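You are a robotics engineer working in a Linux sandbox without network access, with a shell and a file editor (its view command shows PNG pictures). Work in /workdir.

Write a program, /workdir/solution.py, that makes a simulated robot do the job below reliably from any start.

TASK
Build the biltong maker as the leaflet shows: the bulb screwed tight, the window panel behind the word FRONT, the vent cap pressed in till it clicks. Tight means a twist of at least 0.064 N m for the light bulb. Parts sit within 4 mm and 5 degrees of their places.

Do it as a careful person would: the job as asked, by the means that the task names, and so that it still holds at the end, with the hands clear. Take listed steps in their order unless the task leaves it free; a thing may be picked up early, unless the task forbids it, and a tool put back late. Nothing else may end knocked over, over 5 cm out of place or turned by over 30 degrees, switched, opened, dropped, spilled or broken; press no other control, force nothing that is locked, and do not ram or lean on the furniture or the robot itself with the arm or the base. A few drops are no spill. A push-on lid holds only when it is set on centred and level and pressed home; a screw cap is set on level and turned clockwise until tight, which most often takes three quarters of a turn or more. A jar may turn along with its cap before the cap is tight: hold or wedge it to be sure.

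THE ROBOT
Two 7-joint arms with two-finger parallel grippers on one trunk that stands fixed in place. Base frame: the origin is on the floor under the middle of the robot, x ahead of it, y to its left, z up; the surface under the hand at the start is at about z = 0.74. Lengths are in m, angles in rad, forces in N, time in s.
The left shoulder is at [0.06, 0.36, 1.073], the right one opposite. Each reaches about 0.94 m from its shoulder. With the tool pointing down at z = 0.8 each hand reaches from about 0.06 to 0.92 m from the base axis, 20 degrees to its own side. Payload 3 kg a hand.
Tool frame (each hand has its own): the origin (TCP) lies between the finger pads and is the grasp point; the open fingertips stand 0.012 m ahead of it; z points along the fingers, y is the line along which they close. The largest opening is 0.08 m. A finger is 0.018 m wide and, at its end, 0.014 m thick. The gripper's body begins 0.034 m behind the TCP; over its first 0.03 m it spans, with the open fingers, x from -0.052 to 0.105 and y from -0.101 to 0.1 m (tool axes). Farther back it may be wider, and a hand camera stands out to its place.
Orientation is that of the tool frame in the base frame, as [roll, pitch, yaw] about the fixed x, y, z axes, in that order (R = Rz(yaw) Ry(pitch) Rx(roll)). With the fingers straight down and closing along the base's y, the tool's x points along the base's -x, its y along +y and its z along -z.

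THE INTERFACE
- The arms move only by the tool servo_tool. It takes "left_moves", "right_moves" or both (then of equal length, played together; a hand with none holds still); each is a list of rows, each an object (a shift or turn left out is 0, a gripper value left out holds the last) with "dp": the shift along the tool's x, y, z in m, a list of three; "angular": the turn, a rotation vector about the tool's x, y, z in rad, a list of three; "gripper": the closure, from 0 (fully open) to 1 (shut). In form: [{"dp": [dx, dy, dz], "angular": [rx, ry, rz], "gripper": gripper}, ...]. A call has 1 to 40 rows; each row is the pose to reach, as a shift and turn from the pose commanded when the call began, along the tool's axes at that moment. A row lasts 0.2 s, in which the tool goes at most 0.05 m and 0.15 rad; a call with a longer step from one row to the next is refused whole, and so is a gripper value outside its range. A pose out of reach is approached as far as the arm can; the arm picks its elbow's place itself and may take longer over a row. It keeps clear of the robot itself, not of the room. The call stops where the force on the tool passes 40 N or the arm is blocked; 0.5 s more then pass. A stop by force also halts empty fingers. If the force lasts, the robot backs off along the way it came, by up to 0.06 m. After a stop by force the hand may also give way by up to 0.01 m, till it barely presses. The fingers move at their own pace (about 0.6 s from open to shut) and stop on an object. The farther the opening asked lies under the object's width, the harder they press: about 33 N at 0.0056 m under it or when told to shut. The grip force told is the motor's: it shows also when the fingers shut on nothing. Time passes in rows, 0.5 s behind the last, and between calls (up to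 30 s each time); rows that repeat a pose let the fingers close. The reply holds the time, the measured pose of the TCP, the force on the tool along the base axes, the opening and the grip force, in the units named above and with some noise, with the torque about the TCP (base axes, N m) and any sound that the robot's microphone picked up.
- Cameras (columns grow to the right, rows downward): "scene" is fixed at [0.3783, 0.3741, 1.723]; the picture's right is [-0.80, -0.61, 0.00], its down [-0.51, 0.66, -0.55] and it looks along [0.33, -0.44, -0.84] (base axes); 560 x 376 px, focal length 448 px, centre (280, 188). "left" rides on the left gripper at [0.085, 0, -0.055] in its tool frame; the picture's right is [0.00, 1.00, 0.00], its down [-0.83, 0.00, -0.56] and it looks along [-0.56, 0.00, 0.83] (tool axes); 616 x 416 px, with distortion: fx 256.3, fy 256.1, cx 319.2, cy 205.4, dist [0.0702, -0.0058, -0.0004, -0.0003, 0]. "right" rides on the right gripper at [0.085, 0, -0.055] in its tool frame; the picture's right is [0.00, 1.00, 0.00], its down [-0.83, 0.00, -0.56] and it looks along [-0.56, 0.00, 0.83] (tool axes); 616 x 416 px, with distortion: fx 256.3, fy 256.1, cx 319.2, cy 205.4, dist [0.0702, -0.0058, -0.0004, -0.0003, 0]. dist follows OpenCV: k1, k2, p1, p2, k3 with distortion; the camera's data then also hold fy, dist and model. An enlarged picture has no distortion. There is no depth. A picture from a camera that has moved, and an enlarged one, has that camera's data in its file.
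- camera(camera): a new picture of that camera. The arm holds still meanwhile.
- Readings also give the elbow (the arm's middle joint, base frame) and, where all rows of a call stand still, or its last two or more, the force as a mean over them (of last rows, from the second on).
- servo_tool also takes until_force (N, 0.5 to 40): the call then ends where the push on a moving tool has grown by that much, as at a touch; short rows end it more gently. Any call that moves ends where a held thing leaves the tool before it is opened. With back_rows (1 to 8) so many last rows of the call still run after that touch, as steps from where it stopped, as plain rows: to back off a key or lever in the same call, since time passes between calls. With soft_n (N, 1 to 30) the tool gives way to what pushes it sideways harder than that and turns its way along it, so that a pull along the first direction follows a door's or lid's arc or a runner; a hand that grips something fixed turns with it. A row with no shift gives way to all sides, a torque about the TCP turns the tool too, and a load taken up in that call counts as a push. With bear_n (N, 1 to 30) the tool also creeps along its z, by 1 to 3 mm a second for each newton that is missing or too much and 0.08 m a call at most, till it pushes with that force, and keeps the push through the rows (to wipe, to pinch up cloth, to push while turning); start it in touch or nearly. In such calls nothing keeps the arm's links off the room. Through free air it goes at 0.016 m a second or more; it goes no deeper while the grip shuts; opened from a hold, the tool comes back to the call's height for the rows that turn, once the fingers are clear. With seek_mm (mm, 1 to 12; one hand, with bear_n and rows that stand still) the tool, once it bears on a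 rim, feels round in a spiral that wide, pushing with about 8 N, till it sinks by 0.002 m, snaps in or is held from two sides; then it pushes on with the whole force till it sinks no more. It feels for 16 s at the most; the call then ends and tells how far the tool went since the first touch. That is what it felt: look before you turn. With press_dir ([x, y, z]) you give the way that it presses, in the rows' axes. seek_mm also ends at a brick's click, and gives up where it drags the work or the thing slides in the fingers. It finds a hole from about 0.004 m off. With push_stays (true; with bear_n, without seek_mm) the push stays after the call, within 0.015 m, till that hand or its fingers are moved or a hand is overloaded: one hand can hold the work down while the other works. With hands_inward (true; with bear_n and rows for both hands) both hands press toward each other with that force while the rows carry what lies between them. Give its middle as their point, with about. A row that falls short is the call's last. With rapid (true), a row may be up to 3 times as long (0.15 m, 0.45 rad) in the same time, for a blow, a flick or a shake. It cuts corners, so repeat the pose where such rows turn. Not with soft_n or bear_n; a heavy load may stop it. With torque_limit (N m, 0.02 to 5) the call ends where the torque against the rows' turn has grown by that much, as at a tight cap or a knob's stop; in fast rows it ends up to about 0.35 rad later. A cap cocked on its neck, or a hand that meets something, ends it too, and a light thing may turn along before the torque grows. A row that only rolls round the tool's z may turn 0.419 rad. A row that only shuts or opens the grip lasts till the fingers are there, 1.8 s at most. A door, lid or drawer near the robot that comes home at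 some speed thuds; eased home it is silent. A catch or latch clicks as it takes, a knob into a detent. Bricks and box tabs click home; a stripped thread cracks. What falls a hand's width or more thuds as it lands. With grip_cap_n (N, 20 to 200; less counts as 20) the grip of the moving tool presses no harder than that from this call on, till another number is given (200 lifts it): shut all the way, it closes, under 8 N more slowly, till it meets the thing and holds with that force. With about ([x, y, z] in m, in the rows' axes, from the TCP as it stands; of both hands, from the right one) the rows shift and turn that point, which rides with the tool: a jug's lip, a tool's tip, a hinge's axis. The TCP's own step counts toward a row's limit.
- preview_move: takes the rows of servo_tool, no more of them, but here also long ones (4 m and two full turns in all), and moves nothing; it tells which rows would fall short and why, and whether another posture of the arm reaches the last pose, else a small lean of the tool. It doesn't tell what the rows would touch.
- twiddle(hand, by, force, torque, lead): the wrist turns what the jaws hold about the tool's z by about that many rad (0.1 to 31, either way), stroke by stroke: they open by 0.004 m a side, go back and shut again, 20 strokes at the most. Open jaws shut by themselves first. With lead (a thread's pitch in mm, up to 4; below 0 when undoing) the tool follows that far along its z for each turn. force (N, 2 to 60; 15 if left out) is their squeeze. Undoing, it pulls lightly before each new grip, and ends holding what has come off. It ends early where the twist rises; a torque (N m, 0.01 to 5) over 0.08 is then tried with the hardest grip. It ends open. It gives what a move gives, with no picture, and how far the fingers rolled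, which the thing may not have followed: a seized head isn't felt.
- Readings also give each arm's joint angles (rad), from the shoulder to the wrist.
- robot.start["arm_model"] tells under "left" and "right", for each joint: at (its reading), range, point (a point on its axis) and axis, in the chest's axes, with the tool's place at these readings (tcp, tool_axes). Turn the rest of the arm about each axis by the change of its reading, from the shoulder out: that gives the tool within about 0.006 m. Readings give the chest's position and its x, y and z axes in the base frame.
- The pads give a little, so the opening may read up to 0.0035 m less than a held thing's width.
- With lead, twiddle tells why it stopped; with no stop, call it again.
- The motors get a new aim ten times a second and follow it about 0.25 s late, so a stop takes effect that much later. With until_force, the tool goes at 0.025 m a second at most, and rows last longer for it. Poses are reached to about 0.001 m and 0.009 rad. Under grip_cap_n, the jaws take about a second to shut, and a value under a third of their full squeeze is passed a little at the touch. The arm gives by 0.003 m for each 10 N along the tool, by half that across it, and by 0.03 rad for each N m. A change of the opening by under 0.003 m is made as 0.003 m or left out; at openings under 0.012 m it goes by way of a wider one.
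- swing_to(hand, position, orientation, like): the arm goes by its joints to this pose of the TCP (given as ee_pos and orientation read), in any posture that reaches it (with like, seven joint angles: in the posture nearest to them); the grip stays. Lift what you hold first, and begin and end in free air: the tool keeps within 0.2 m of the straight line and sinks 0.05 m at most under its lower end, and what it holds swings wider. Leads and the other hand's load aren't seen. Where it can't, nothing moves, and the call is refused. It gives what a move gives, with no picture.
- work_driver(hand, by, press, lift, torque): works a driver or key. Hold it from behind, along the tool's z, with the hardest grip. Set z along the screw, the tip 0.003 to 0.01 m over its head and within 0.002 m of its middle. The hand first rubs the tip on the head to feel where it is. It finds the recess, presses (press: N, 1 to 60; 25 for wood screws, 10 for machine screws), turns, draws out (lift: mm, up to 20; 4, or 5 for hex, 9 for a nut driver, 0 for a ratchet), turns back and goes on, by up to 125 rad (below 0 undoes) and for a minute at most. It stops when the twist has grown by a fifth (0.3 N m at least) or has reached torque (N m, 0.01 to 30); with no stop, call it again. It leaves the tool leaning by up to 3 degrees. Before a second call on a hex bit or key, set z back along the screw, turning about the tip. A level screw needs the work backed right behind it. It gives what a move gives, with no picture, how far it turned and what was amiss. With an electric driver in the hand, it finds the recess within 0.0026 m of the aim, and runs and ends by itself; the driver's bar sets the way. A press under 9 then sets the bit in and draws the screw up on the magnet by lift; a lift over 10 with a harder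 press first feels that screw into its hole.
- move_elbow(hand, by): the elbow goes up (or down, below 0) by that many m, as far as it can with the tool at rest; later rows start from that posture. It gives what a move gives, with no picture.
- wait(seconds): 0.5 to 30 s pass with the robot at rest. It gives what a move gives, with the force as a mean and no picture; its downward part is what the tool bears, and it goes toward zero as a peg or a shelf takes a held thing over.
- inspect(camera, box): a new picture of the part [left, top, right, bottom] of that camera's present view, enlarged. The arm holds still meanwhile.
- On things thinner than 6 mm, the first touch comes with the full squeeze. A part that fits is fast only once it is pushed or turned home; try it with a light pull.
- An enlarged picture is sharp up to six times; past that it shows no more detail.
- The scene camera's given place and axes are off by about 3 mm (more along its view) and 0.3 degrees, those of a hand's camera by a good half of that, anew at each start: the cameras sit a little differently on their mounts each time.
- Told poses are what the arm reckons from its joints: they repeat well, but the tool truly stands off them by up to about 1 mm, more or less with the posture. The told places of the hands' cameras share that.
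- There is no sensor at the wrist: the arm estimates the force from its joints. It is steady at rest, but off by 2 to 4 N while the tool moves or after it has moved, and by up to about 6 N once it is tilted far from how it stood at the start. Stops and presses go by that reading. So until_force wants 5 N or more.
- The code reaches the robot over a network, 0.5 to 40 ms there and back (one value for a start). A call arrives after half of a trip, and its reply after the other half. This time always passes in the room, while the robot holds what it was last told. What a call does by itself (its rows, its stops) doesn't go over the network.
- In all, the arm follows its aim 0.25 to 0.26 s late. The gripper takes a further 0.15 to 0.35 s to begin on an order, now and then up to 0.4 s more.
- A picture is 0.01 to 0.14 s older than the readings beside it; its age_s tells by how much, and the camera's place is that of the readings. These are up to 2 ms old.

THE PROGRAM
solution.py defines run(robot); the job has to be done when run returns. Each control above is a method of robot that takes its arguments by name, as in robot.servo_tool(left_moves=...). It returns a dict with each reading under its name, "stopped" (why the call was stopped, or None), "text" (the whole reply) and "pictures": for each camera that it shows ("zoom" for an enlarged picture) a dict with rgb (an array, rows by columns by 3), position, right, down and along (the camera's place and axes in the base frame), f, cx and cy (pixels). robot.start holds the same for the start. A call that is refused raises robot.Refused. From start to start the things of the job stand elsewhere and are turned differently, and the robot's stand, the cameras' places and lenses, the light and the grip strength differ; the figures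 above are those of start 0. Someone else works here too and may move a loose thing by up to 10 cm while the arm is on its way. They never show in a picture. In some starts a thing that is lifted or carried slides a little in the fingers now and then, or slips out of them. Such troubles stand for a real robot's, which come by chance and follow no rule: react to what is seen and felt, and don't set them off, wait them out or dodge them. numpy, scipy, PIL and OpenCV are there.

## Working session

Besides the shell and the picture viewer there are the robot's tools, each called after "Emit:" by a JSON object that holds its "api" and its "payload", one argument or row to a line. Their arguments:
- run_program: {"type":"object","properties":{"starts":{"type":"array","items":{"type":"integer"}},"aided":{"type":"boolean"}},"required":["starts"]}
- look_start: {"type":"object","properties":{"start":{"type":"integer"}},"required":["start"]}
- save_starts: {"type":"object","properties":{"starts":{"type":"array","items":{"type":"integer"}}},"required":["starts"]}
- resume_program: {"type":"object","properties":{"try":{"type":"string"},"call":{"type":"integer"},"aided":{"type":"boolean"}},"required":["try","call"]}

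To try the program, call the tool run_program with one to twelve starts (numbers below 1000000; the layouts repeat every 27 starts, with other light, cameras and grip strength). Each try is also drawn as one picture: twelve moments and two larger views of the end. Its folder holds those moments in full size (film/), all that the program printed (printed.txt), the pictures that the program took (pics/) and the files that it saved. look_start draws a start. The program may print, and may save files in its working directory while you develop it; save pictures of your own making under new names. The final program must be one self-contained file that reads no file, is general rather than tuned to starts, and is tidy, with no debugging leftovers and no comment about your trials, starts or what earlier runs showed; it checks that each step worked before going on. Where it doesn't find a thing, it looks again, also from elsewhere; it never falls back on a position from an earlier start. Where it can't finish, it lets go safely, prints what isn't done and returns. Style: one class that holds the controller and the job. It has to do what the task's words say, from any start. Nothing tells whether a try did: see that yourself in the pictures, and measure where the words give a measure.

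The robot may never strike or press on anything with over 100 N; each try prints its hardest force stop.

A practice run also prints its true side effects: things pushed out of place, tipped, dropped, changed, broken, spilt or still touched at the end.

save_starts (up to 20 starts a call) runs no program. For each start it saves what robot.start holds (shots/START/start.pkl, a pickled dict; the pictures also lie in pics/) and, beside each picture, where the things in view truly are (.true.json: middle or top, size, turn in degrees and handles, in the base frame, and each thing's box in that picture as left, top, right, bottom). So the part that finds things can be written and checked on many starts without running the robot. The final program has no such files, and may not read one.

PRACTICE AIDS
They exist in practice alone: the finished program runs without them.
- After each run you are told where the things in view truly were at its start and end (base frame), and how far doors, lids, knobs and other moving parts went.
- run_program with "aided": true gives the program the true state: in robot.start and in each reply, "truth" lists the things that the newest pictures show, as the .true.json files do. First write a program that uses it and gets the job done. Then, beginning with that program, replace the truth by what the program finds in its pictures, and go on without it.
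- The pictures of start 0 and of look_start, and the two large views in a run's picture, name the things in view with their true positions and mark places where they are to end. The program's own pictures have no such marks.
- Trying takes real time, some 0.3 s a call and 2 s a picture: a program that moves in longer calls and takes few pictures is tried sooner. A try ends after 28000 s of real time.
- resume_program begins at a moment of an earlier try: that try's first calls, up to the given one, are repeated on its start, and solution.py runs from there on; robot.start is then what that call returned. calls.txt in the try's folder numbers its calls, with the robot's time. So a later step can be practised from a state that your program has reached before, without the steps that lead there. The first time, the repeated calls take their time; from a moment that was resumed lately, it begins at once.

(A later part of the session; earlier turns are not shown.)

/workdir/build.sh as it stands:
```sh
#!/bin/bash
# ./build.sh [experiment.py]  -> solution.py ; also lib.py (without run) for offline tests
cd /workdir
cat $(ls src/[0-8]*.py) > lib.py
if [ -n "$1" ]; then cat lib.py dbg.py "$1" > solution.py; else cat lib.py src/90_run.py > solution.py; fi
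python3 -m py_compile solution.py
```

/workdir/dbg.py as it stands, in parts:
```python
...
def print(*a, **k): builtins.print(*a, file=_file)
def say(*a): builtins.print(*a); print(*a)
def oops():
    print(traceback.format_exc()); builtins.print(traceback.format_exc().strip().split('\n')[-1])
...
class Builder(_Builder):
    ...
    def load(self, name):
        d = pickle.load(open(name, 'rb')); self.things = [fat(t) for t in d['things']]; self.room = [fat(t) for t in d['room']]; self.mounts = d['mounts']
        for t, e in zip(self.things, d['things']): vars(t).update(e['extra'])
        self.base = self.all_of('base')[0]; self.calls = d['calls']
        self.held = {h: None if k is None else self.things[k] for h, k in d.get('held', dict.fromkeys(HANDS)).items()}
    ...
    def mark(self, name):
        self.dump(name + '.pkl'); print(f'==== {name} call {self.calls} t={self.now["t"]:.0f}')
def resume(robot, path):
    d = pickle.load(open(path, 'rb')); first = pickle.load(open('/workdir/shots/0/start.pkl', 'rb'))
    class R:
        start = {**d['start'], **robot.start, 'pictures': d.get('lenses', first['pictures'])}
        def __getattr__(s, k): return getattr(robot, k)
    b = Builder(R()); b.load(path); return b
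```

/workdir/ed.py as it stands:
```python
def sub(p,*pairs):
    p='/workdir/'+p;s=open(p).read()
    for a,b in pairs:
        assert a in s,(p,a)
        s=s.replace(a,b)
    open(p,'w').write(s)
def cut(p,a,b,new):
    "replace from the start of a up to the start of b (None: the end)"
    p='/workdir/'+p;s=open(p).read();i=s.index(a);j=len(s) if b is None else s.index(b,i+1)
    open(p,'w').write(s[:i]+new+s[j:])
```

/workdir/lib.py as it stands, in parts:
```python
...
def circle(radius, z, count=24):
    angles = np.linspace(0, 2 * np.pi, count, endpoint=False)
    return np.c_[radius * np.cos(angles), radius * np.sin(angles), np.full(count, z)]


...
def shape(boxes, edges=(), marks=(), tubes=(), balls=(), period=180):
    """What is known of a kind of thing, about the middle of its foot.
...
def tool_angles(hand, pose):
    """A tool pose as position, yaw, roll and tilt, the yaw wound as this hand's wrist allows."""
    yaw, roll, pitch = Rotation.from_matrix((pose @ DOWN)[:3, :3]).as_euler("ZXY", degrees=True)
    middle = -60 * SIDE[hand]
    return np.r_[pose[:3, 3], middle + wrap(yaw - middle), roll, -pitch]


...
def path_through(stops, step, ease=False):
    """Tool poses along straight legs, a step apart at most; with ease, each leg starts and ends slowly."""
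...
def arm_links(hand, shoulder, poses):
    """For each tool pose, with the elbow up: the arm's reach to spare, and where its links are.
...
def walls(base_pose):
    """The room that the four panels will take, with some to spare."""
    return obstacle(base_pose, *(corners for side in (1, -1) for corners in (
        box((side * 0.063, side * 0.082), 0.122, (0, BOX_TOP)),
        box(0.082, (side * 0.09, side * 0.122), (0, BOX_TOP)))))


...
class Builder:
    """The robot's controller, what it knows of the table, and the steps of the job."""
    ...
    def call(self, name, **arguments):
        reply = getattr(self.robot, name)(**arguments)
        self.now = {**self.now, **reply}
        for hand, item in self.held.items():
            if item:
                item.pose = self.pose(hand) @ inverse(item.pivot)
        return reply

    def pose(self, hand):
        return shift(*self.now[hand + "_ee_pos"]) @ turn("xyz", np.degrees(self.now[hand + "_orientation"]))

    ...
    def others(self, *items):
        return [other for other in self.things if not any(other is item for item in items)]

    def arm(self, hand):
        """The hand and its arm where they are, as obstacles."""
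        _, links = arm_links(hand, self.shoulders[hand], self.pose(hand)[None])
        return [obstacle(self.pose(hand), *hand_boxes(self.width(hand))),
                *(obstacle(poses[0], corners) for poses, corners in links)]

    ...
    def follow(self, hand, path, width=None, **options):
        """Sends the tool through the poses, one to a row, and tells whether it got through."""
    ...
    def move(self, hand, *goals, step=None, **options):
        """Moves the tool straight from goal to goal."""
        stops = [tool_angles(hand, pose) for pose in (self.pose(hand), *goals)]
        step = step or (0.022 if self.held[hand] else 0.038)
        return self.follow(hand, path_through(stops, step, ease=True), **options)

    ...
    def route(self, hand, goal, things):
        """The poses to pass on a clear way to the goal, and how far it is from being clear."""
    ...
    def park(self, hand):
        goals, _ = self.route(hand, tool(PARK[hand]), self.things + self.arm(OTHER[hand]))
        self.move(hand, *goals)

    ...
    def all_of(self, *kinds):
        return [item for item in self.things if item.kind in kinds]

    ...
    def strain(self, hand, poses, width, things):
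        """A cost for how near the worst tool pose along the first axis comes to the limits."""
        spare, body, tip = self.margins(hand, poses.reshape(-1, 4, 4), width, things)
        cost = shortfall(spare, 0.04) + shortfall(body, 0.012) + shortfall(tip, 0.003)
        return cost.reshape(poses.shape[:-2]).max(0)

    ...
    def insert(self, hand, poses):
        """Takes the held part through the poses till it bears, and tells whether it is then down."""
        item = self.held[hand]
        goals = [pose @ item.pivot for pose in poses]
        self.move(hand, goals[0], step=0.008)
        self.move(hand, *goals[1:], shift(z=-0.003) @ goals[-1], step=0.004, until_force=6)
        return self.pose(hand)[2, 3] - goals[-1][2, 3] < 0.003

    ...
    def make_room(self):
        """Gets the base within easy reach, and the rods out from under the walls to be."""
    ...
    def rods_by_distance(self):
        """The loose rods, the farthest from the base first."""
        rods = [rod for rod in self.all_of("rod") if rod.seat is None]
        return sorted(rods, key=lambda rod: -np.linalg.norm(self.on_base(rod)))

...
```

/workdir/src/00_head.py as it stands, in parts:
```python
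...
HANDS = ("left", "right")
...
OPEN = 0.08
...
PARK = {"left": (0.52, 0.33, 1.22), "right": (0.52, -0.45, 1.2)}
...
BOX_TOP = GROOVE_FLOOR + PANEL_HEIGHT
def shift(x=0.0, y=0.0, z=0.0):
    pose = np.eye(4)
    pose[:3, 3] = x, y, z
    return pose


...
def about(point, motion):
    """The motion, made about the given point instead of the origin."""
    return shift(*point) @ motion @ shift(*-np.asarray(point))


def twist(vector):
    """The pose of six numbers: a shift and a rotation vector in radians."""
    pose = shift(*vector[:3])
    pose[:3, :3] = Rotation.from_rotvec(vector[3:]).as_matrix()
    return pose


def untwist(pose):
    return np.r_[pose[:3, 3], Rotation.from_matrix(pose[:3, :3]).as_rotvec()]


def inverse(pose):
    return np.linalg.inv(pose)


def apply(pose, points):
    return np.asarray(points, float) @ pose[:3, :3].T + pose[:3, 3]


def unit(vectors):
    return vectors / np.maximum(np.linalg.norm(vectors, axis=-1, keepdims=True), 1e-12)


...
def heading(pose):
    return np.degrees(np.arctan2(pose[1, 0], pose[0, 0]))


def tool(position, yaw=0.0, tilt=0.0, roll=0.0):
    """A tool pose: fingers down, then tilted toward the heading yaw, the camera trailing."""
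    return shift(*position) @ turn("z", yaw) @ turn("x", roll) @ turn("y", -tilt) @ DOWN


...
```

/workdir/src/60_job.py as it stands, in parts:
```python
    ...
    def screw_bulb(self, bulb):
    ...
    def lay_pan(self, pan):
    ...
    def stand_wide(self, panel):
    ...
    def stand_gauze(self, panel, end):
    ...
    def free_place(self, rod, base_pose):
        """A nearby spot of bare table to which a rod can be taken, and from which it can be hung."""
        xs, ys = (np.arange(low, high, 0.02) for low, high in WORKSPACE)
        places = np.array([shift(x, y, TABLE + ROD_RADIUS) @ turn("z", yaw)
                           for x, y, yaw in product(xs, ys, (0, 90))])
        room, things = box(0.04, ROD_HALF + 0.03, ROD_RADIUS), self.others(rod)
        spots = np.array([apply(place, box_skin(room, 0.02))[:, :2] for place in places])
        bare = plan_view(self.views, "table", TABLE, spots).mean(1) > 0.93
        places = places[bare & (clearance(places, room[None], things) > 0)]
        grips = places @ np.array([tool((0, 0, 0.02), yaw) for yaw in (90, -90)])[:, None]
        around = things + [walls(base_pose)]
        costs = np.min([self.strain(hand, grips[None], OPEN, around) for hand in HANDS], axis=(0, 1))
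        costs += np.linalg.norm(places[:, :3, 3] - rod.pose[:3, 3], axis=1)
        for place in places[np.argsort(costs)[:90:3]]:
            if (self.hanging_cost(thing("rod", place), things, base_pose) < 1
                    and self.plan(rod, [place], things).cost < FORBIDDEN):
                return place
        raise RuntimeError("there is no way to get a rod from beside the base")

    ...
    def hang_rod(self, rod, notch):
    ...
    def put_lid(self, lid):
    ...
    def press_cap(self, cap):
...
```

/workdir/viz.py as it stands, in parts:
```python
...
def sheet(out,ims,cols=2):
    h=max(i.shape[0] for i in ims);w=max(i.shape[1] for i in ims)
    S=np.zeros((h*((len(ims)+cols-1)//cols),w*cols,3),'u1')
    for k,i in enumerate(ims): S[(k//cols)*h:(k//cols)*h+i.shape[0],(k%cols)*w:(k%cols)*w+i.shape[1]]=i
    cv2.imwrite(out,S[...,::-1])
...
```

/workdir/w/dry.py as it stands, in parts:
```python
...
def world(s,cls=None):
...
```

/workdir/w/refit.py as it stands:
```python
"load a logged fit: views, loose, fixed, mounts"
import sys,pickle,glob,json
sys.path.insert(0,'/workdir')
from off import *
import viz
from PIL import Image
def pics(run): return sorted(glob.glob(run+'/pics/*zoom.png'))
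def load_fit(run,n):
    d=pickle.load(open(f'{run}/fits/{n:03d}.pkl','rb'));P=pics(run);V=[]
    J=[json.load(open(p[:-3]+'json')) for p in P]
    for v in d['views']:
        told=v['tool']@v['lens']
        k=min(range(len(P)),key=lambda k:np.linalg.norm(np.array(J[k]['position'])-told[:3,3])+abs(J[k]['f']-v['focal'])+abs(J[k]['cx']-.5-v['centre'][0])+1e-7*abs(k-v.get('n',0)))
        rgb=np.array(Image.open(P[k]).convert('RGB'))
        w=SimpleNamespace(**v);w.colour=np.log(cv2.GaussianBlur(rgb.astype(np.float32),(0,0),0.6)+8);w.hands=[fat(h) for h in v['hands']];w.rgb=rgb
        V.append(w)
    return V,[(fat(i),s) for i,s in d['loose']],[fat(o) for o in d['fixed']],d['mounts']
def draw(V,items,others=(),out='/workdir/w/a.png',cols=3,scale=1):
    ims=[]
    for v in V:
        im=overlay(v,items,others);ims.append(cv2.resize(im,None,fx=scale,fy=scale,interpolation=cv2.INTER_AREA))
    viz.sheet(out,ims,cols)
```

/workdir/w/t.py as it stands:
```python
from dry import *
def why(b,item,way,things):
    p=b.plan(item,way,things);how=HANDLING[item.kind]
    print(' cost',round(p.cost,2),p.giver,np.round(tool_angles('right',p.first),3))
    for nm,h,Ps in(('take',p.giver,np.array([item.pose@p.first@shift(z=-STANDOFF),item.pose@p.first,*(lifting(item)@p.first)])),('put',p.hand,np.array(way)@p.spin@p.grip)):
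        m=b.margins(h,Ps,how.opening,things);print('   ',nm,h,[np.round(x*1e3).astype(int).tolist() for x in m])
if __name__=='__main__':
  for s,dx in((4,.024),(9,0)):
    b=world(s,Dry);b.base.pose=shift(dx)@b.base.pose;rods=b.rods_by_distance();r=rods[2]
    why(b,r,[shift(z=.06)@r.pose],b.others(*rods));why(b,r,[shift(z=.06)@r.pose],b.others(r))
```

```bash
cd /workdir/w && python3 - <<'EOF'
from dry import *
from t import why
b=world(15,Dry)
old=b.hanging_cost
def hc(r,t,p):
    c=old(r,t,p);print(np.round(r.pose[:2,3],2),round(heading(r.pose)),round(c,2),end='; ');return c
b.hanging_cost=hc
try: b.make_room()
except RuntimeError as e: print(e)
r=b.rods_by_distance()[2];why(b,r,[shift(z=.06)@r.pose],b.others(r))
EOF
```

```text
[ 0.59 -0.12] 1 101.67
[0.58 0.24] 0 1.01
[0.62 0.26] 0 1.29
[0.62 0.28] 0 1.29
[0.62 0.3 ] 0 1.29
[0.62 0.32] 0 1.29
[0.58 0.34] 0 1.29
[0.68 0.34] 90 1.29
[0.58 0.36] 0 1.37
[0.66 0.36] 90 1.29
[ 0.66 -0.6 ] 90 0.23
[ 0.63 -0.12] 1 117.05
[0.58 0.24] 0 1.01
[0.58 0.26] 0 1.26
[0.58 0.28] 0 1.29
[0.58 0.3 ] 0 1.29
[0.66 0.32] 90 1.29
[0.6  0.34] 0 1.29
[0.68 0.34] 90 1.29
[0.64 0.36] 0 1.35
[0.58 0.36] 0 1.37
[0.72 0.36] 90 1.29
[0.64 0.38] 0 1.31
[0.66 0.38] 90 1.29
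[0.68 0.38] 90 1.29
[0.74 0.38] 90 1.29
[0.64 0.4 ] 0 1.29
[0.66 0.4 ] 90 1.29
[0.68 0.4 ] 90 1.29
[0.7 0.4] 90 1.29
[0.74 0.4 ] 90 1.29
[0.62 0.42] 0 1.29
[0.66 0.42] 0 1.29
[0.68 0.42] 0 1.29
[0.72 0.42] 0 1.29
[ 0.68 -0.66] 90 0.23
[ 0.66 -0.12] 1 261.04
[0.58 0.24] 0 1.01
[0.58 0.26] 0 1.26
[0.58 0.28] 0 1.29
[0.58 0.3 ] 0 1.29
[0.6  0.32] 0 1.29
[0.68 0.34] 90 1.29
[0.6  0.34] 0 1.29
[0.68 0.36] 90 1.29
[0.62 0.36] 0 1.35
[0.74 0.36] 90 1.29
[0.66 0.38] 0 1.35
[0.64 0.38] 0 1.31
[0.72 0.38] 90 1.29
[0.58 0.38] 0 1.32
[0.66 0.4 ] 0 1.29
[0.68 0.4 ] 0 1.29
[0.7 0.4] 0 1.3
[0.72 0.4 ] 90 1.29
[0.74 0.4 ] 90 1.29
[0.78 0.4 ] 90 1.29
[0.68 0.42] 0 1.29
[0.62 0.42] 0 1.29
[0.6  0.42] 0 1.29
[0.76 0.42] 0 1.99
[0.8  0.38] 90 1.29
[0.66 0.42] 90 1.85
[0.72 0.42] 90 1.85
[0.78 0.42] 90 1.85
[0.84 0.42] 90 1.85
[0.82 0.38] 90 1.29
there is no way to get a rod from beside the base
 cost 0.0 right [ 0.     0.     0.004 90.     0.    -0.   ]
    take right [[119, 107, 115], [36, 14, 36], [44, 9, 26]]
    put right [[117], [36], [36]]
```

```bash
cd /workdir && python3 - <<'EOF'
from ed import *
cut('src/60_job.py','        grips = places @ np.array([tool','        costs += np.linalg','''        grips = np.array([tool((0, 0, 0.02), yaw) for yaw in (90, -90)])[:, None]
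        around, over = things + [walls(base_pose)], base_pose @ shift(z=BOX_TOP)
        costs = np.min([self.strain(hand, (places @ grips)[None], OPEN, around)
                        + self.strain(hand, (over @ grips)[None], OPEN, []).min()
                        for hand in HANDS], axis=(0, 1))
''')
sub('src/60_job.py',("things, base_pose) < 1\n","things, base_pose) < 1.5\n"))
EOF
cat > src/90_run.py <<'EOF'

    def steps(self):
        """The steps of the job in the leaflet's order: what each achieves, and how."""
        def first(kind):
            return next(item for item in self.all_of(kind) if item.seat is None)

        return [
            ("finding the parts", self.survey),
            ("making room", self.make_room),
            ("the bulb", lambda: self.screw_bulb(first("bulb"))),
            ("the drip pan", lambda: self.lay_pan(first("pan"))),
            ("the back panel", lambda: self.stand_wide(first("back"))),
            ("the window panel", lambda: self.stand_wide(first("window"))),
            ("the first gauze panel", lambda: self.stand_gauze(first("gauze"), -1)),
            ("the second gauze panel", lambda: self.stand_gauze(first("gauze"), 1)),
            ("the first rod", lambda: self.hang_rod(self.rods_by_distance()[0], 1)),
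            ("the second rod", lambda: self.hang_rod(self.rods_by_distance()[0], -1)),
            ("the third rod", lambda: self.hang_rod(self.rods_by_distance()[0], 0)),
            ("the lid", lambda: self.put_lid(first("lid"))),
            ("the vent cap", lambda: self.press_cap(first("cap"))),
        ]
EOF
mv src/90_run.py src/70_steps.py; echo > src/90_run.py
cat > e10.py <<'EOF'
def run(robot):
    b=Builder(robot)
    try:
        for k,(name,step) in enumerate(b.steps()):
            step(); b.mark('s%d'%k)
        for h in HANDS: b.park(h)
        say('ALL DONE')
    except Exception: say('failed in',name); oops()
EOF
./build.sh e10.py; cd w; python3 dry.py 15 10 | cut -c1-300
```

```text
15 [ 0.767 -0.12 ] room r  0.0|bulb r  0.0|pan r  0.0|back r  0.5|win l  0.2|gR lr 1.4|gL lr 1.0|r r  0.4|r r  0.2|r r  0.7|lid r  0.1|cap r  0.2  as[ 0.66 -0.6 ]0.2 as[ 0.66 -0.66]0.2 as[0.58 0.24]0.3 drag[-28.   0.]0.0
10 [ 0.767 -0.12 ] room r  0.0|bulb r  0.0|pan r  0.0|back lr 1.2|win l  0.2|gR r  1.3|gL l  0.4|r r  0.4|r r  0.2|r r  0.4|lid r  0.2|cap r  0.2  as[ 0.74 -0.58]0.2 as[ 0.66 -0.64]0.2 drag[-28.   0.]0.0
```

Emit:
{"api": "run_program", "payload": {
  "starts": [27,30],
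  "aided": true
}}

```text
start 27: the program ran to its end; ended at 284 s after 84 calls; force stops 1, the hardest at 40 N; side effects: none; picture: runs/022_start27/film.png
truly, at the start (base frame, m): back panel middle [0.799, 0.269, 0.866], turned -7.0 degrees; window panel middle [0.787, 0.166, 0.866], turned -7.0 degrees; gauze panel middle [0.794, 0.223, 0.865], turned -7.0 degrees; gauze panel middle [0.782, 0.12, 0.865], turned -7.0 degrees; drip pan middle [0.536, -0.468, 0.749], turned -83.0 degrees; hanging rod middle [0.489, -0.103, 0.76], turned -97.0 degrees; hanging rod middle [0.523, -0.107, 0.76], turned -97.0 degrees; hanging rod middle [0.558, -0.112, 0.76], turned -97.0 degrees; vented lid middle [0.708, -0.428, 0.758], turned -87.0 degrees; light bulb middle [0.594, 0.094, 0.78], turned -79.0 degrees; vent cap middle [0.551, -0.305, 0.752], turned -87.0 degrees; bulb stand middle [0.594, 0.094, 0.752], turned -79.0 degrees; panel holder middle [0.79, 0.188, 0.758], turned -97.0 degrees; grooved base middle [0.695, -0.12, 0.804], turned -90.0 degrees; rod rest middle [0.523, -0.107, 0.75], turned -97.0 degrees
truly, at the end (base frame, m): back panel middle [0.799, 0.269, 0.866], turned -7.0 degrees; window panel middle [0.787, 0.166, 0.866], turned -7.0 degrees; gauze panel middle [0.794, 0.223, 0.865], turned -7.0 degrees; gauze panel middle [0.782, 0.12, 0.865], turned -7.0 degrees; drip pan middle [0.535, -0.468, 0.749], turned -84.0 degrees; hanging rod middle [0.489, -0.103, 0.76], turned -97.0 degrees; hanging rod middle [0.521, 0.141, 0.746], turned -90.0 degrees; hanging rod middle [0.581, -0.62, 0.746], turned 180.0 degrees; vented lid middle [0.708, -0.428, 0.758], turned -87.0 degrees; light bulb middle [0.696, -0.119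, 0.815], turned -77.0 degrees; vent cap middle [0.551, -0.305, 0.752], turned -87.0 degrees; grooved base middle [0.696, -0.119, 0.804], turned -90.0 degrees; rod rest middle [0.524, -0.108, 0.75], turned -97.0 degrees; bulb stand middle [0.594, 0.094, 0.752], turned -79.0 degrees; panel holder middle [0.79, 0.188, 0.758], turned -97.0 degrees; leaflet middle [0.981, -0.335, 0.873], turned -96.0 degrees
failed in the drip pan
RuntimeError: the left hand fell short of its goal

start 30: the program ran to its end; ended at 249 s after 71 calls; force stops 0; side effects: bd pan is still touched; picture: runs/022_start30/film.png
truly, at the start (base frame, m): back panel middle [0.645, 0.294, 0.866], turned 19.0 degrees; window panel middle [0.678, 0.195, 0.866], turned 19.0 degrees; gauze panel middle [0.66, 0.25, 0.865], turned 19.0 degrees; gauze panel middle [0.693, 0.151, 0.865], turned 19.0 degrees; drip pan middle [0.541, -0.42, 0.749], turned -99.0 degrees; hanging rod middle [0.482, -0.115, 0.76], turned -89.0 degrees; hanging rod middle [0.517, -0.114, 0.76], turned -89.0 degrees; hanging rod middle [0.552, -0.114, 0.76], turned -89.0 degrees; vented lid middle [0.767, -0.49, 0.758], turned -97.0 degrees; light bulb middle [0.48, 0.084, 0.78], turned -93.0 degrees; vent cap middle [0.503, -0.267, 0.752], turned -95.0 degrees; panel holder middle [0.671, 0.217, 0.758], turned -71.0 degrees; grooved base middle [0.695, -0.12, 0.804], turned -90.0 degrees; rod rest middle [0.517, -0.114, 0.75], turned -89.0 degrees
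truly, at the end (base frame, m): back panel middle [0.645, 0.294, 0.866], turned 19.0 degrees; window panel middle [0.678, 0.195, 0.866], turned 19.0 degrees; gauze panel middle [0.66, 0.25, 0.865], turned 19.0 degrees; gauze panel middle [0.693, 0.151, 0.865], turned 19.0 degrees; drip pan middle [0.693, -0.12, 0.902], turned -90.0 degrees; hanging rod middle [0.482, -0.115, 0.76], turned -89.0 degrees; hanging rod middle [0.517, -0.114, 0.76], turned -89.0 degrees; hanging rod middle [0.661, -0.68, 0.746], turned 180.0 degrees; vented lid middle [0.767, -0.49, 0.758], turned -97.0 degrees; vent cap middle [0.503, -0.267, 0.752], turned -95.0 degrees; grooved base middle [0.694, -0.121, 0.804], turned -90.0 degrees; rod rest middle [0.517, -0.114, 0.75], turned -89.0 degrees; bulb stand middle [0.48, 0.084, 0.752], turned -93.0 degrees; panel holder middle [0.671, 0.217, 0.758], turned -71.0 degrees; leaflet middle [0.987, -0.283, 0.873], turned -91.0 degrees
failed in the drip pan
RuntimeError: the left hand fell short of its goal
```

```bash
cd /workdir && for s in 27 30; do grep -v "^    \|^  File" runs/022_start$s/log.txt | cut -c1-190 | awk '/==== s1/{f=1} f' | tail -22; echo; done; tail -12 runs/022_start27/calls.txt | cut -c1-200
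```

```text
   [69] twiddle right: STOP=None F=[-0.7, 0.1, 1.0] w=0.0653 ['fingers rolled: 17.453', 'strokes: 7']
   [70] twiddle right: STOP=the twist at the wrist rose to the torque asked for F=[-0.6, 1.2, 0.9] w=0.0653 ['fingers rolled: 1.239', 'strokes: 3', 'stopped: the twist at the wrist rose to t
==== s2 call 72 t=252
PLAN pan cost 0.00 right [-50, 0, 16, 90, 0, 0] spin 0 cpu 0.1
   route lack left 0.0046 [  0.48  -0.2    0.89 -14.89  -0.05  53.  ] -> [ 0.52  0.33  1.22  0.    0.   -0.  ]
   [73] servo_tool left: STOP=stopped in row 17 (left hand): the arm was blocked (forearm on something ou F=[-1.8, -0.2, 0.3] w=0.0215 ['the left forearm leant on something, up to 96 N', 'ha
   [74] servo_tool right: STOP=None F=[-0.1, 1.0, 1.4] w=0.0611 ['hardest press of base, trunk or arm so far: 94 N', 'stops so far: 1']
  [74] t=263 travel right [ 0.49 -0.47  0.83 96.77 -0.    0.  ]
  [75] fit8 pan [ 0.5362 -0.468   0.7394] ypr [6.74 0.   0.  ] q 0.77 moved [-2.6 -1.5 -0.3]mm [-0.    0.   -0.03]deg
   [76] servo_tool right: STOP=None F=[0.2, 1.0, 1.0] w=0.0182 ['hardest press of base, trunk or arm so far: 94 N', 'stops so far: 1']
   [77] servo_tool right: STOP=None F=[0.3, 1.3, 1.9] w=0.0182 ['hardest press of base, trunk or arm so far: 94 N', 'stops so far: 1']
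   [78] servo_tool right: STOP=None F=[0.7, 2.0, 3.9] w=0.0182 ['hardest press of base, trunk or arm so far: 94 N', 'stops so far: 1']
   [79] servo_tool right: STOP=stopped in row 1 (right hand): the force on the tool passed its limit at 40 F=[0.6, 0.5, 0.0] w=0.0033 ['hardest press of base, trunk or arm so far: 94 N', 'st
   [80] servo_tool right: STOP=None F=[-0.3, 1.1, -0.1] w=0.003 ['hardest press of base, trunk or arm so far: 94 N', 'stops so far: 2, the hardest at 40 N']
   [81] servo_tool right: STOP=None F=[-0.7, -0.5, 0.9] w=0.003 ['hardest press of base, trunk or arm so far: 94 N', 'stops so far: 2, the hardest at 40 N']
  [81] t=281 travel right [ 0.65 -0.12  0.91 90.12 -0.01  0.01]
   [82] servo_tool right: STOP=None F=[-0.8, 1.0, 0.3] w=0.003 ['hardest press of base, trunk or arm so far: 94 N', 'stops so far: 2, the hardest at 40 N']
   [84] servo_tool left: STOP=stopped in row 6 (left hand): the arm was blocked; the commanded pose is no F=[-2.8, 0.0, 0.7] w=0.0215 ['the left forearm leant on something, up to 50 N', 'har
failed in the drip pan
Traceback (most recent call last):
RuntimeError: the left hand fell short of its goal


   [56] twiddle right: STOP=None F=[-0.2, -0.3, -0.5] w=0.0648 ['fingers rolled: 17.453', 'strokes: 7']
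   [57] twiddle right: STOP=the twist at the wrist rose to the torque asked for F=[0.9, 0.9, -1.0] w=0.0652 ['fingers rolled: 1.239', 'strokes: 3', 'stopped: the twist at the wrist rose to t
==== s2 call 59 t=218
PLAN pan cost 0.00 right [-50, 0, 16, 90, 0, 0] spin 0 cpu 0.1
   route lack left 0.005 [  0.48  -0.2    0.89 -15.18  -0.05  53.  ] -> [ 0.52  0.33  1.22  0.    0.   -0.  ]
   [60] servo_tool left: STOP=stopped in row 17 (left hand): the arm was blocked (forearm on something ou F=[-0.1, 0.1, 0.8] w=0.0799 ['the left forearm leant on something, up to 81 N', 'har
   [61] servo_tool right: STOP=None F=[0.2, -0.9, 1.8] w=0.0601 ['hardest press of base, trunk or arm so far: 80 N', 'stops so far: 1']
  [61] t=229 travel right [ 0.49 -0.41  0.83 81.4   0.    0.  ]
  [62] fit7 pan [ 0.5396 -0.4202  0.7394] ypr [-8.7   0.    0.01] q 0.65 moved [-4.3  0.3 -0.4]mm [ 0.   0.  -0.1]deg
   [63] servo_tool right: STOP=None F=[0.4, -0.9, 1.8] w=0.0191 ['hardest press of base, trunk or arm so far: 80 N', 'stops so far: 1']
   [64] servo_tool right: STOP=None F=[-0.2, -1.2, 0.6] w=0.0191 ['hardest press of base, trunk or arm so far: 80 N', 'stops so far: 1']
   [65] servo_tool right: STOP=None F=[0.6, -0.8, 0.5] w=0.0191 ['hardest press of base, trunk or arm so far: 80 N', 'stops so far: 1']
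   [66] servo_tool right: STOP=None F=[0.7, -0.7, 0.7] w=0.0027 ['hardest press of base, trunk or arm so far: 80 N', 'stops so far: 1']
   [67] servo_tool right: STOP=None F=[0.1, -0.3, -3.2] w=0.0027 ['hardest press of base, trunk or arm so far: 80 N', 'stops so far: 1']
   [68] servo_tool right: STOP=None F=[-0.7, -0.6, -2.0] w=0.0027 ['hardest press of base, trunk or arm so far: 80 N', 'stops so far: 1']
  [68] t=245 travel right [ 0.64 -0.12  0.91 90.04 -0.    0.  ]
   [69] servo_tool right: STOP=None F=[0.6, -1.0, -1.4] w=0.0027 ['hardest press of base, trunk or arm so far: 80 N', 'stops so far: 1']
   [71] servo_tool left: STOP=stopped in row 6 (left hand): the arm was blocked; the commanded pose is no F=[-0.2, 0.1, 0.2] w=0.0799 ['the left forearm leant on something, up to 57 N', 'har
failed in the drip pan
Traceback (most recent call last):
RuntimeError: the left hand fell short of its goal


73 258.2 s servo_tool
74 263.0 s servo_tool
75 263.0 s inspect
76 266.5 s servo_tool
77 268.1 s servo_tool
78 270.6 s servo_tool
79 271.6 s servo_tool
80 274.4 s servo_tool
81 280.8 s servo_tool
82 281.9 s servo_tool
83 282.0 s inspect
84 284.2 s servo_tool
```

View /workdir/runs/022_start27/film.png

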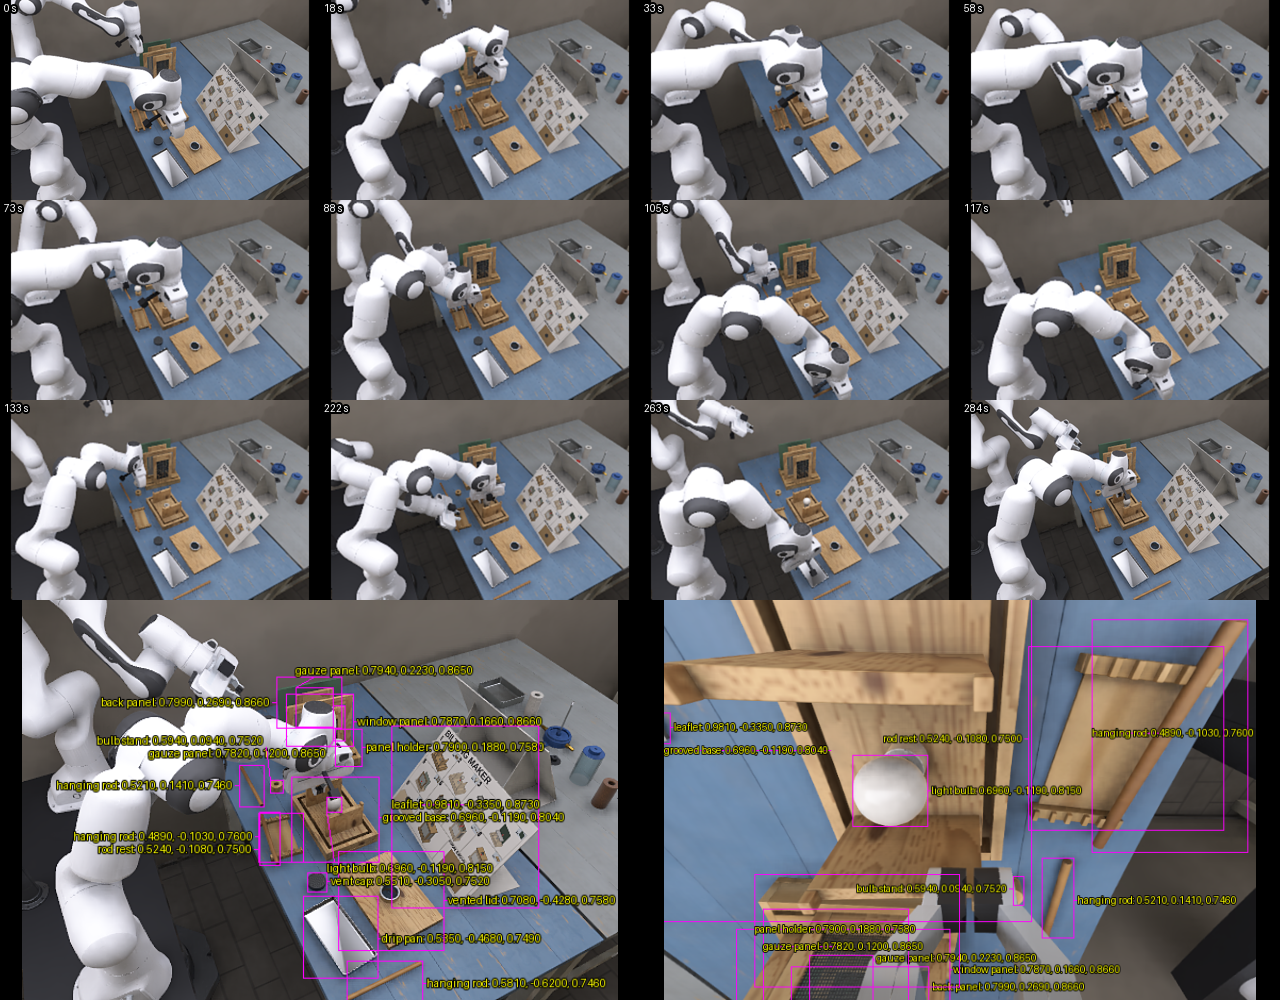

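```bash
cd /workdir && cat > e11.py <<'EOF'
def swivel(b,h):
    sh=b.shoulders[h];el=np.array(b.now[h+'_elbow']);_,links=arm_links(h,sh,b.pose(h)[None]);w=links[1][0][0,:3,3]
    a=unit(w-sh);up=unit((0,0,1)-a[2]*a);e=el-sh
    return np.degrees(np.arctan2(e@np.cross(up,a),e@up))
def st(b,h,tag=''): print(tag,np.round(tool_angles(h,b.pose(h)),2),'elbow',b.now[h+'_elbow'],'swivel %.0f'%swivel(b,h),b.now[h+'_joint angles'])
def run(robot):
    b=resume(robot,'/workdir/runs/022_start30/s2.pkl');h='left'
    try:
        st(b,h);st(b,'right')
        goals,_=b.route(h,tool(PARK[h]),b.things+b.arm('right'))
        print([np.round(tool_angles(h,g),2) for g in goals])
        path=path_through([tool_angles(h,p) for p in (b.pose(h),*goals)],0.038,True)
        steps=[untwist(inverse(b.pose(h))@p) for p in path]
        r=robot.preview_move(left_moves=[{"dp":s[:3].tolist(),"angular":s[3:].tolist()} for s in steps]);print({k:v for k,v in r.items() if k!='pictures'})
        for k in range(0,len(path),2):
            b.follow(h,path[k:k+2]);st(b,h)
            if b.now['left_elbow'][1]>0.42:
                r=b.call('move_elbow',hand=h,by=0.3);st(b,h,'UP')
        for p in (tool((0.6,0.1,1.2)),tool((0.5,-0.05,1.1),-30,40),tool((0.48,-0.2,0.95),-15,53)):
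            b.move(h,p);st(b,h)
        r=b.call('move_elbow',hand=h,by=0.3);st(b,h,'UP');print(r['text'])
    except Exception: oops()
EOF
./build.sh e11.py
```

```text
(no output)
```

Emit:
{"api": "resume_program", "payload": {
  "try": "022_start30",
  "call": 59
}}

```text
start 30: the program ran to its end; ended at 229 s after 11 calls; force stops 0; side effects: pressed on yard side wall with the arm or base; picture: runs/023_start30/film.png
truly, at the start (base frame, m): back panel middle [0.645, 0.294, 0.866], turned 19.0 degrees; window panel middle [0.678, 0.195, 0.866], turned 19.0 degrees; gauze panel middle [0.66, 0.25, 0.865], turned 19.0 degrees; gauze panel middle [0.693, 0.151, 0.865], turned 19.0 degrees; drip pan middle [0.541, -0.42, 0.749], turned -99.0 degrees; hanging rod middle [0.482, -0.115, 0.76], turned -89.0 degrees; hanging rod middle [0.517, -0.114, 0.76], turned -89.0 degrees; hanging rod middle [0.552, -0.114, 0.76], turned -89.0 degrees; vented lid middle [0.767, -0.49, 0.758], turned -97.0 degrees; light bulb middle [0.48, 0.084, 0.78], turned -93.0 degrees; vent cap middle [0.503, -0.267, 0.752], turned -95.0 degrees; panel holder middle [0.671, 0.217, 0.758], turned -71.0 degrees; grooved base middle [0.695, -0.12, 0.804], turned -90.0 degrees; rod rest middle [0.517, -0.114, 0.75], turned -89.0 degrees
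truly, at the end (base frame, m): back panel middle [0.645, 0.294, 0.866], turned 19.0 degrees; window panel middle [0.678, 0.195, 0.866], turned 19.0 degrees; gauze panel middle [0.66, 0.25, 0.865], turned 19.0 degrees; gauze panel middle [0.693, 0.151, 0.865], turned 19.0 degrees; drip pan middle [0.541, -0.42, 0.749], turned -99.0 degrees; hanging rod middle [0.482, -0.115, 0.76], turned -89.0 degrees; hanging rod middle [0.517, -0.114, 0.76], turned -89.0 degrees; hanging rod middle [0.661, -0.68, 0.746], turned 180.0 degrees; vented lid middle [0.767, -0.49, 0.758], turned -97.0 degrees; light bulb middle [0.694, -0.121, 0.815], turned -92.0 degrees; vent cap middle [0.503, -0.267, 0.752], turned -95.0 degrees; grooved base middle [0.694, -0.121, 0.804], turned -90.0 degrees; rod rest middle [0.517, -0.114, 0.75], turned -89.0 degrees; bulb stand middle [0.48, 0.084, 0.752], turned -93.0 degrees; leaflet middle [0.987, -0.283, 0.873], turned -91.0 degrees; panel holder middle [0.671, 0.217, 0.758], turned -71.0 degrees
Refused: row 1 steps farther than a row can; nothing moved
```

```bash
cd /workdir && cat $(ls -d runs/* | tail -1)/log.txt | cut -c1-260; python3 -c "
import pickle;s=pickle.load(open('shots/0/start.pkl','rb'));print(s['arm_model']['left'])"
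```

```text
 [  0.48  -0.2    0.89 -15.18  -0.05  53.  ] elbow [0.028, 0.0651, 1.2101] swivel -50 [-1.22, -0.997, 2.091, 2.028, -0.173, -0.065, 1.304]
 [  0.69  -0.12   0.91 -13.48  -1.7   -0.69] elbow [0.2862, -0.2679, 1.2899] swivel 1 [0.398, 0.59, -0.038, 1.653, 0.003, 0.925, 0.599]
   route lack left 0.0049 [  0.48  -0.2    0.89 -15.18  -0.05  53.  ] -> [ 0.52  0.33  1.22  0.    0.   -0.  ]
[array([  0.52,   0.33,   1.22, -15.18,  -0.05,  53.  ]), array([ 0.52,  0.33,  1.22,  0.  ,  0.  , -0.  ])]
{'stopped': None, 'text': 'every row is in reach', 'every row is in reach': ''}
 [  0.48  -0.17   0.91 -15.36  -0.19  53.  ] elbow [0.0231, 0.0771, 1.231] swivel -48 [-1.182, -0.934, 2.04, 2.138, -0.19, -0.12, 1.271]
 [  0.49  -0.11   0.95 -15.47  -0.19  53.  ] elbow [0.0189, 0.1031, 1.2711] swivel -45 [-1.107, -0.81, 1.916, 2.321, -0.232, -0.201, 1.192]
 [  0.49  -0.04   0.99 -14.98  -0.12  53.  ] elbow [0.013, 0.139, 1.3091] swivel -40 [-0.993, -0.686, 1.73, 2.484, -0.279, -0.248, 1.098]
 [  0.5    0.02   1.03 -15.04   0.43  53.  ] elbow [0.0119, 0.1819, 1.3429] swivel -33 [-0.845, -0.572, 1.475, 2.609, -0.342, -0.272, 0.977]
 [  0.5    0.08   1.07 -15.05  -0.26  52.88] elbow [0.0098, 0.2409, 1.3729] swivel -24 [-0.574, -0.468, 1.068, 2.705, -0.435, -0.258, 0.855]
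 [  0.51   0.14   1.1  -15.13  -0.19  53.11] elbow [-0.001, 0.3079, 1.3902] swivel -14 [-0.176, -0.438, 0.517, 2.754, -0.572, -0.188, 0.757]
 [  0.51   0.2    1.14 -15.27  -0.12  53.11] elbow [-0.0189, 0.384, 1.3891] swivel -1 [0.251, -0.511, -0.045, 2.772, -0.628, -0.054, 0.578]
   [67] servo_tool left: STOP=stopped in row 2 (left hand): the arm was blocked (forearm on something out F=[1.0, -3.3, -0.1] w=0.0799 ['the left forearm leant on something, up to 199 N', 'hardest press of base, trunk or arm so far: 199 N', 'stops so far: 1']
 [  0.52   0.25   1.17 -14.86   0.9   52.32] elbow [-0.03, 0.4322, 1.379] swivel 9 [0.443, -0.595, -0.326, 2.74, -0.689, 0.079, 0.48]
   [68] move_elbow left: STOP=None F=[0.3, -3.1, -0.3] w=0.0799 ['left hand out of reach, approached as far as the arm can: row 1', 'the left forearm leant on something, up to 24 N', 'hardest press of base, trunk or arm so far: 199 N', 'stops so far: 1']
UP [  0.52   0.25   1.17 -14.92   0.9   52.21] elbow [-0.03, 0.4322, 1.379] swivel 9 [0.443, -0.593, -0.326, 2.742, -0.689, 0.077, 0.48]
Traceback (most recent call last):
  File "solution.py", line 1616, in run
    b.follow(h,path[k:k+2]);st(b,h)
    ~~~~~~~~^^^^^^^^^^^^^^^
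  File "solution.py", line 903, in follow
    self.call("servo_tool", **{hand + "_moves": rows}, **options)
    ~~~~~~~~~^^^^^^^^^^^^^^^^^^^^^^^^^^^^^^^^^^^^^^^^^^^^^^^^^^^^
  File "solution.py", line 1548, in call
    r = super().call(name, **a); self.calls = getattr(self, 'calls', 0) + 1
  File "solution.py", line 864, in call
    reply = getattr(self.robot, name)(**arguments)
Refused: row 1 steps farther than a row can; nothing moved

{'at': [0.72501, -0.44, 0.11641, 2.36911, 0.05358, 1.21265, 0.80756], 'range': [[-2.86234, 2.86234], [-1.72788, 1.72788], [-2.86234, 2.86234], [0.10472, 3.03687], [-2.86234, 2.86234], [-0.57596, 3.12414], [-3.64774, 2.07694]], 'point': [[0.06, 0.36, 0.0], [0.06, 0.36, 0.0], [-0.0407, 0.4492, 0.2859], [0.0084, 0.3929, 0.3208], [0.2725, 0.1082, 0.2624], [0.2725, 0.1082, 0.2624], [0.3329, 0.0445, 0.1552]], 'axis': [[0.0, 0.0, -1.0], [0.6631, 0.7485, 0.0], [0.3188, -0.2824, -0.9048], [0.7373, 0.6738, 0.0495], [-0.644, 0.6788, 0.3528], [0.7253, 0.6884, -0.0007], [0.0021, -0.0013, 1.0]], 'slides': [False, False, False, False, False, False, False], 'tcp': [0.3327, 0.0446, 0.0552], 'tool_axes': [[-1.0, 0.0039, 0.0021], [0.0039, 1.0, 0.0012], [-0.0021, 0.0013, -1.0]]}
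```

```bash
cd /workdir/w && cat > ik.py <<'EOF'
import sys;sys.path.insert(0,'/workdir')
from off import *
st=pickle.load(open('/workdir/shots/0/start.pkl','rb'))
def chain(h,q):
    m=st['arm_model'][h];T=shift(*st['chest position']);P=[];A=[]
    for p,a,d in zip(m['point'],m['axis'],np.array(q)-m['at']):
        P.append(apply(T,p));A.append(T[:3,:3]@a);T=T@about(p,twist(np.r_[0,0,0,unit(np.array(a))*d]))
    E=shift(*m['tcp']);E[:3,:3]=np.array(m['tool_axes']).T
    return T@E,np.array(P),np.array(A)
def track(h,q,poses,k=0,home=None,W=np.ones(7)):
    q=np.array(q,float)
    for g in poses:
        for it in range(3):
            T,P,A=chain(h,q);J=np.vstack([np.cross(A,T[:3,3]-P).T,A.T])
            e=np.r_[g[:3,3]-T[:3,3],Rotation.from_matrix(g[:3,:3]@T[:3,:3].T).as_rotvec()]
            Ji=(W[:,None]*J.T)@np.linalg.inv(J@(W[:,None]*J.T)+1e-6*np.eye(6));q+=Ji@e
            if it==0 and k: q+=(np.eye(7)-Ji@J)@(k*(home-q))
    return q
if __name__=='__main__':
    D=[[-1.22,-0.997,2.091,2.028,-0.173,-0.065,1.304],[-1.182,-0.934,2.04,2.138,-0.19,-0.12,1.271],[-1.107,-0.81,1.916,2.321,-0.232,-0.201,1.192],[-0.993,-0.686,1.73,2.484,-0.279,-0.248,1.098],[-0.845,-0.572,1.475,2.609,-0.342,-0.272,0.977],[-0.574,-0.468,1.068,2.705,-0.435,-0.258,0.855],[-0.176,-0.438,0.517,2.754,-0.572,-0.188,0.757],[0.251,-0.511,-0.045,2.772,-0.628,-0.054,0.578]]
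    Ts=[chain('left',q)[0] for q in D];q=D[0];print(st['right_joint angles'])
    for a,b,d0,d in zip(Ts,Ts[1:],D,D[1:]):
        path=path_through([tool_angles('left',a),tool_angles('left',b)],0.01);q=track('left',q,path);q1=track('left',d0,path)
        print(np.round(q-d,3),np.round(q1-d,3),np.round(chain('left',q)[1][3]-chain('left',d)[1][3],3))
EOF
python3 ik.py
```

```text
[-0.017, -0.12, 0.014, 2.243, 0.002, 1.021, -0.003]
[-0.     0.    -0.001 -0.    -0.006  0.     0.005] [-0.     0.    -0.001 -0.    -0.006  0.     0.005] [0. 0. 0.]
[ 0.    -0.001 -0.003 -0.001 -0.017  0.     0.015] [ 0.    -0.001 -0.002 -0.001 -0.011  0.     0.01 ] [ 0. -0. -0.]
[ 0.    -0.003 -0.006 -0.002 -0.026 -0.     0.024] [ 0.    -0.001 -0.002 -0.001 -0.009 -0.     0.008] [-0. -0. -0.]
[-0.003 -0.006 -0.007 -0.003 -0.039 -0.001  0.036] [-0.001 -0.002 -0.002 -0.001 -0.012 -0.     0.01 ] [-0.    -0.001 -0.001]
[-0.012 -0.006 -0.002 -0.006 -0.058 -0.002  0.052] [-0.003 -0.002 -0.001 -0.001 -0.015 -0.     0.013] [-0.    -0.001 -0.001]
[-0.014  0.    -0.004 -0.01  -0.083 -0.     0.071] [-0.003 -0.    -0.001 -0.002 -0.018 -0.     0.015] [ 0.001 -0.001  0.   ]
[ 0.016  0.003 -0.03  -0.01  -0.083  0.007  0.066] [ 0.001  0.    -0.002 -0.001 -0.007  0.001  0.006] [0.002 0.003 0.   ]
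```

```bash
cd /workdir/w && cat > links.py <<'EOF'
from ik import *
from PIL import Image
import json
def draw(png,cam,Q,k=2):
    im=cv2.resize(np.array(Image.open(png).convert('RGB')),None,fx=k,fy=k,interpolation=cv2.INTER_CUBIC)
    R=np.array([cam['right'],cam['down'],cam['along']]);s=im.shape[1]/(2*cam['cx'])
    def px(p):
        l=R@(p-np.array(cam['position']));return tuple(int(v) for v in (l[:2]/l[2]*cam['f']+(cam['cx'],cam['cy']))*s)
    for h,q in Q.items():
        T,P,A=chain(h,q)
        for j in(3,5):
            for d in(-.13,-.1,-.05,.05,.1,.13): cv2.circle(im,px(P[j]+d*A[j]),4,(255,0,0) if d>0 else (0,0,255),-1)
            cv2.circle(im,px(P[j]),4,(0,200,0),-1)
        cv2.circle(im,px(P[6]),4,(255,0,255),-1);cv2.circle(im,px(T[:3,3]),3,(255,255,0),-1);print(h,np.round(A[3],2),np.round(A[5],2))
    return im
cam=st['pictures']['scene']
f=sorted(glob.glob('/workdir/runs/023_start30/film/*'));print(f)
a=draw('/workdir/start0/pics/000_scene.png',cam,{h:st[h+'_joint angles'] for h in HANDS},1.4)
cam=pickle.load(open('/workdir/shots/3/start.pkl','rb'))['pictures']['scene']
b=draw(f[0],cam,{'left':[-1.22,-0.997,2.091,2.028,-0.173,-0.065,1.304],'right':[0.398,0.59,-0.038,1.653,0.003,0.925,0.599]},1.4)
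import viz;viz.sheet('a.png',[a,b],2)
EOF
python3 links.py
```

```text
['/workdir/runs/023_start30/film/00_0s.png', '/workdir/runs/023_start30/film/01_18s.png', '/workdir/runs/023_start30/film/02_25s.png', '/workdir/runs/023_start30/film/03_39s.png', '/workdir/runs/023_start30/film/04_56s.png', '/workdir/runs/023_start30/film/05_74s.png', '/workdir/runs/023_start30/film/06_80s.png', '/workdir/runs/023_start30/film/07_96s.png', '/workdir/runs/023_start30/film/08_112s.png', '/workdir/runs/023_start30/film/09_190s.png', '/workdir/runs/023_start30/film/10_215s.png', '/workdir/runs/023_start30/film/11_229s.png']
left [0.74 0.67 0.05] [ 0.72  0.69 -0.  ]
right [ 0.  1. -0.] [0. 1. 0.]
left [0.63 0.27 0.73] [0.63 0.1  0.77]
right [-0.36  0.93 -0.02] [-0.36  0.93 -0.02]
```

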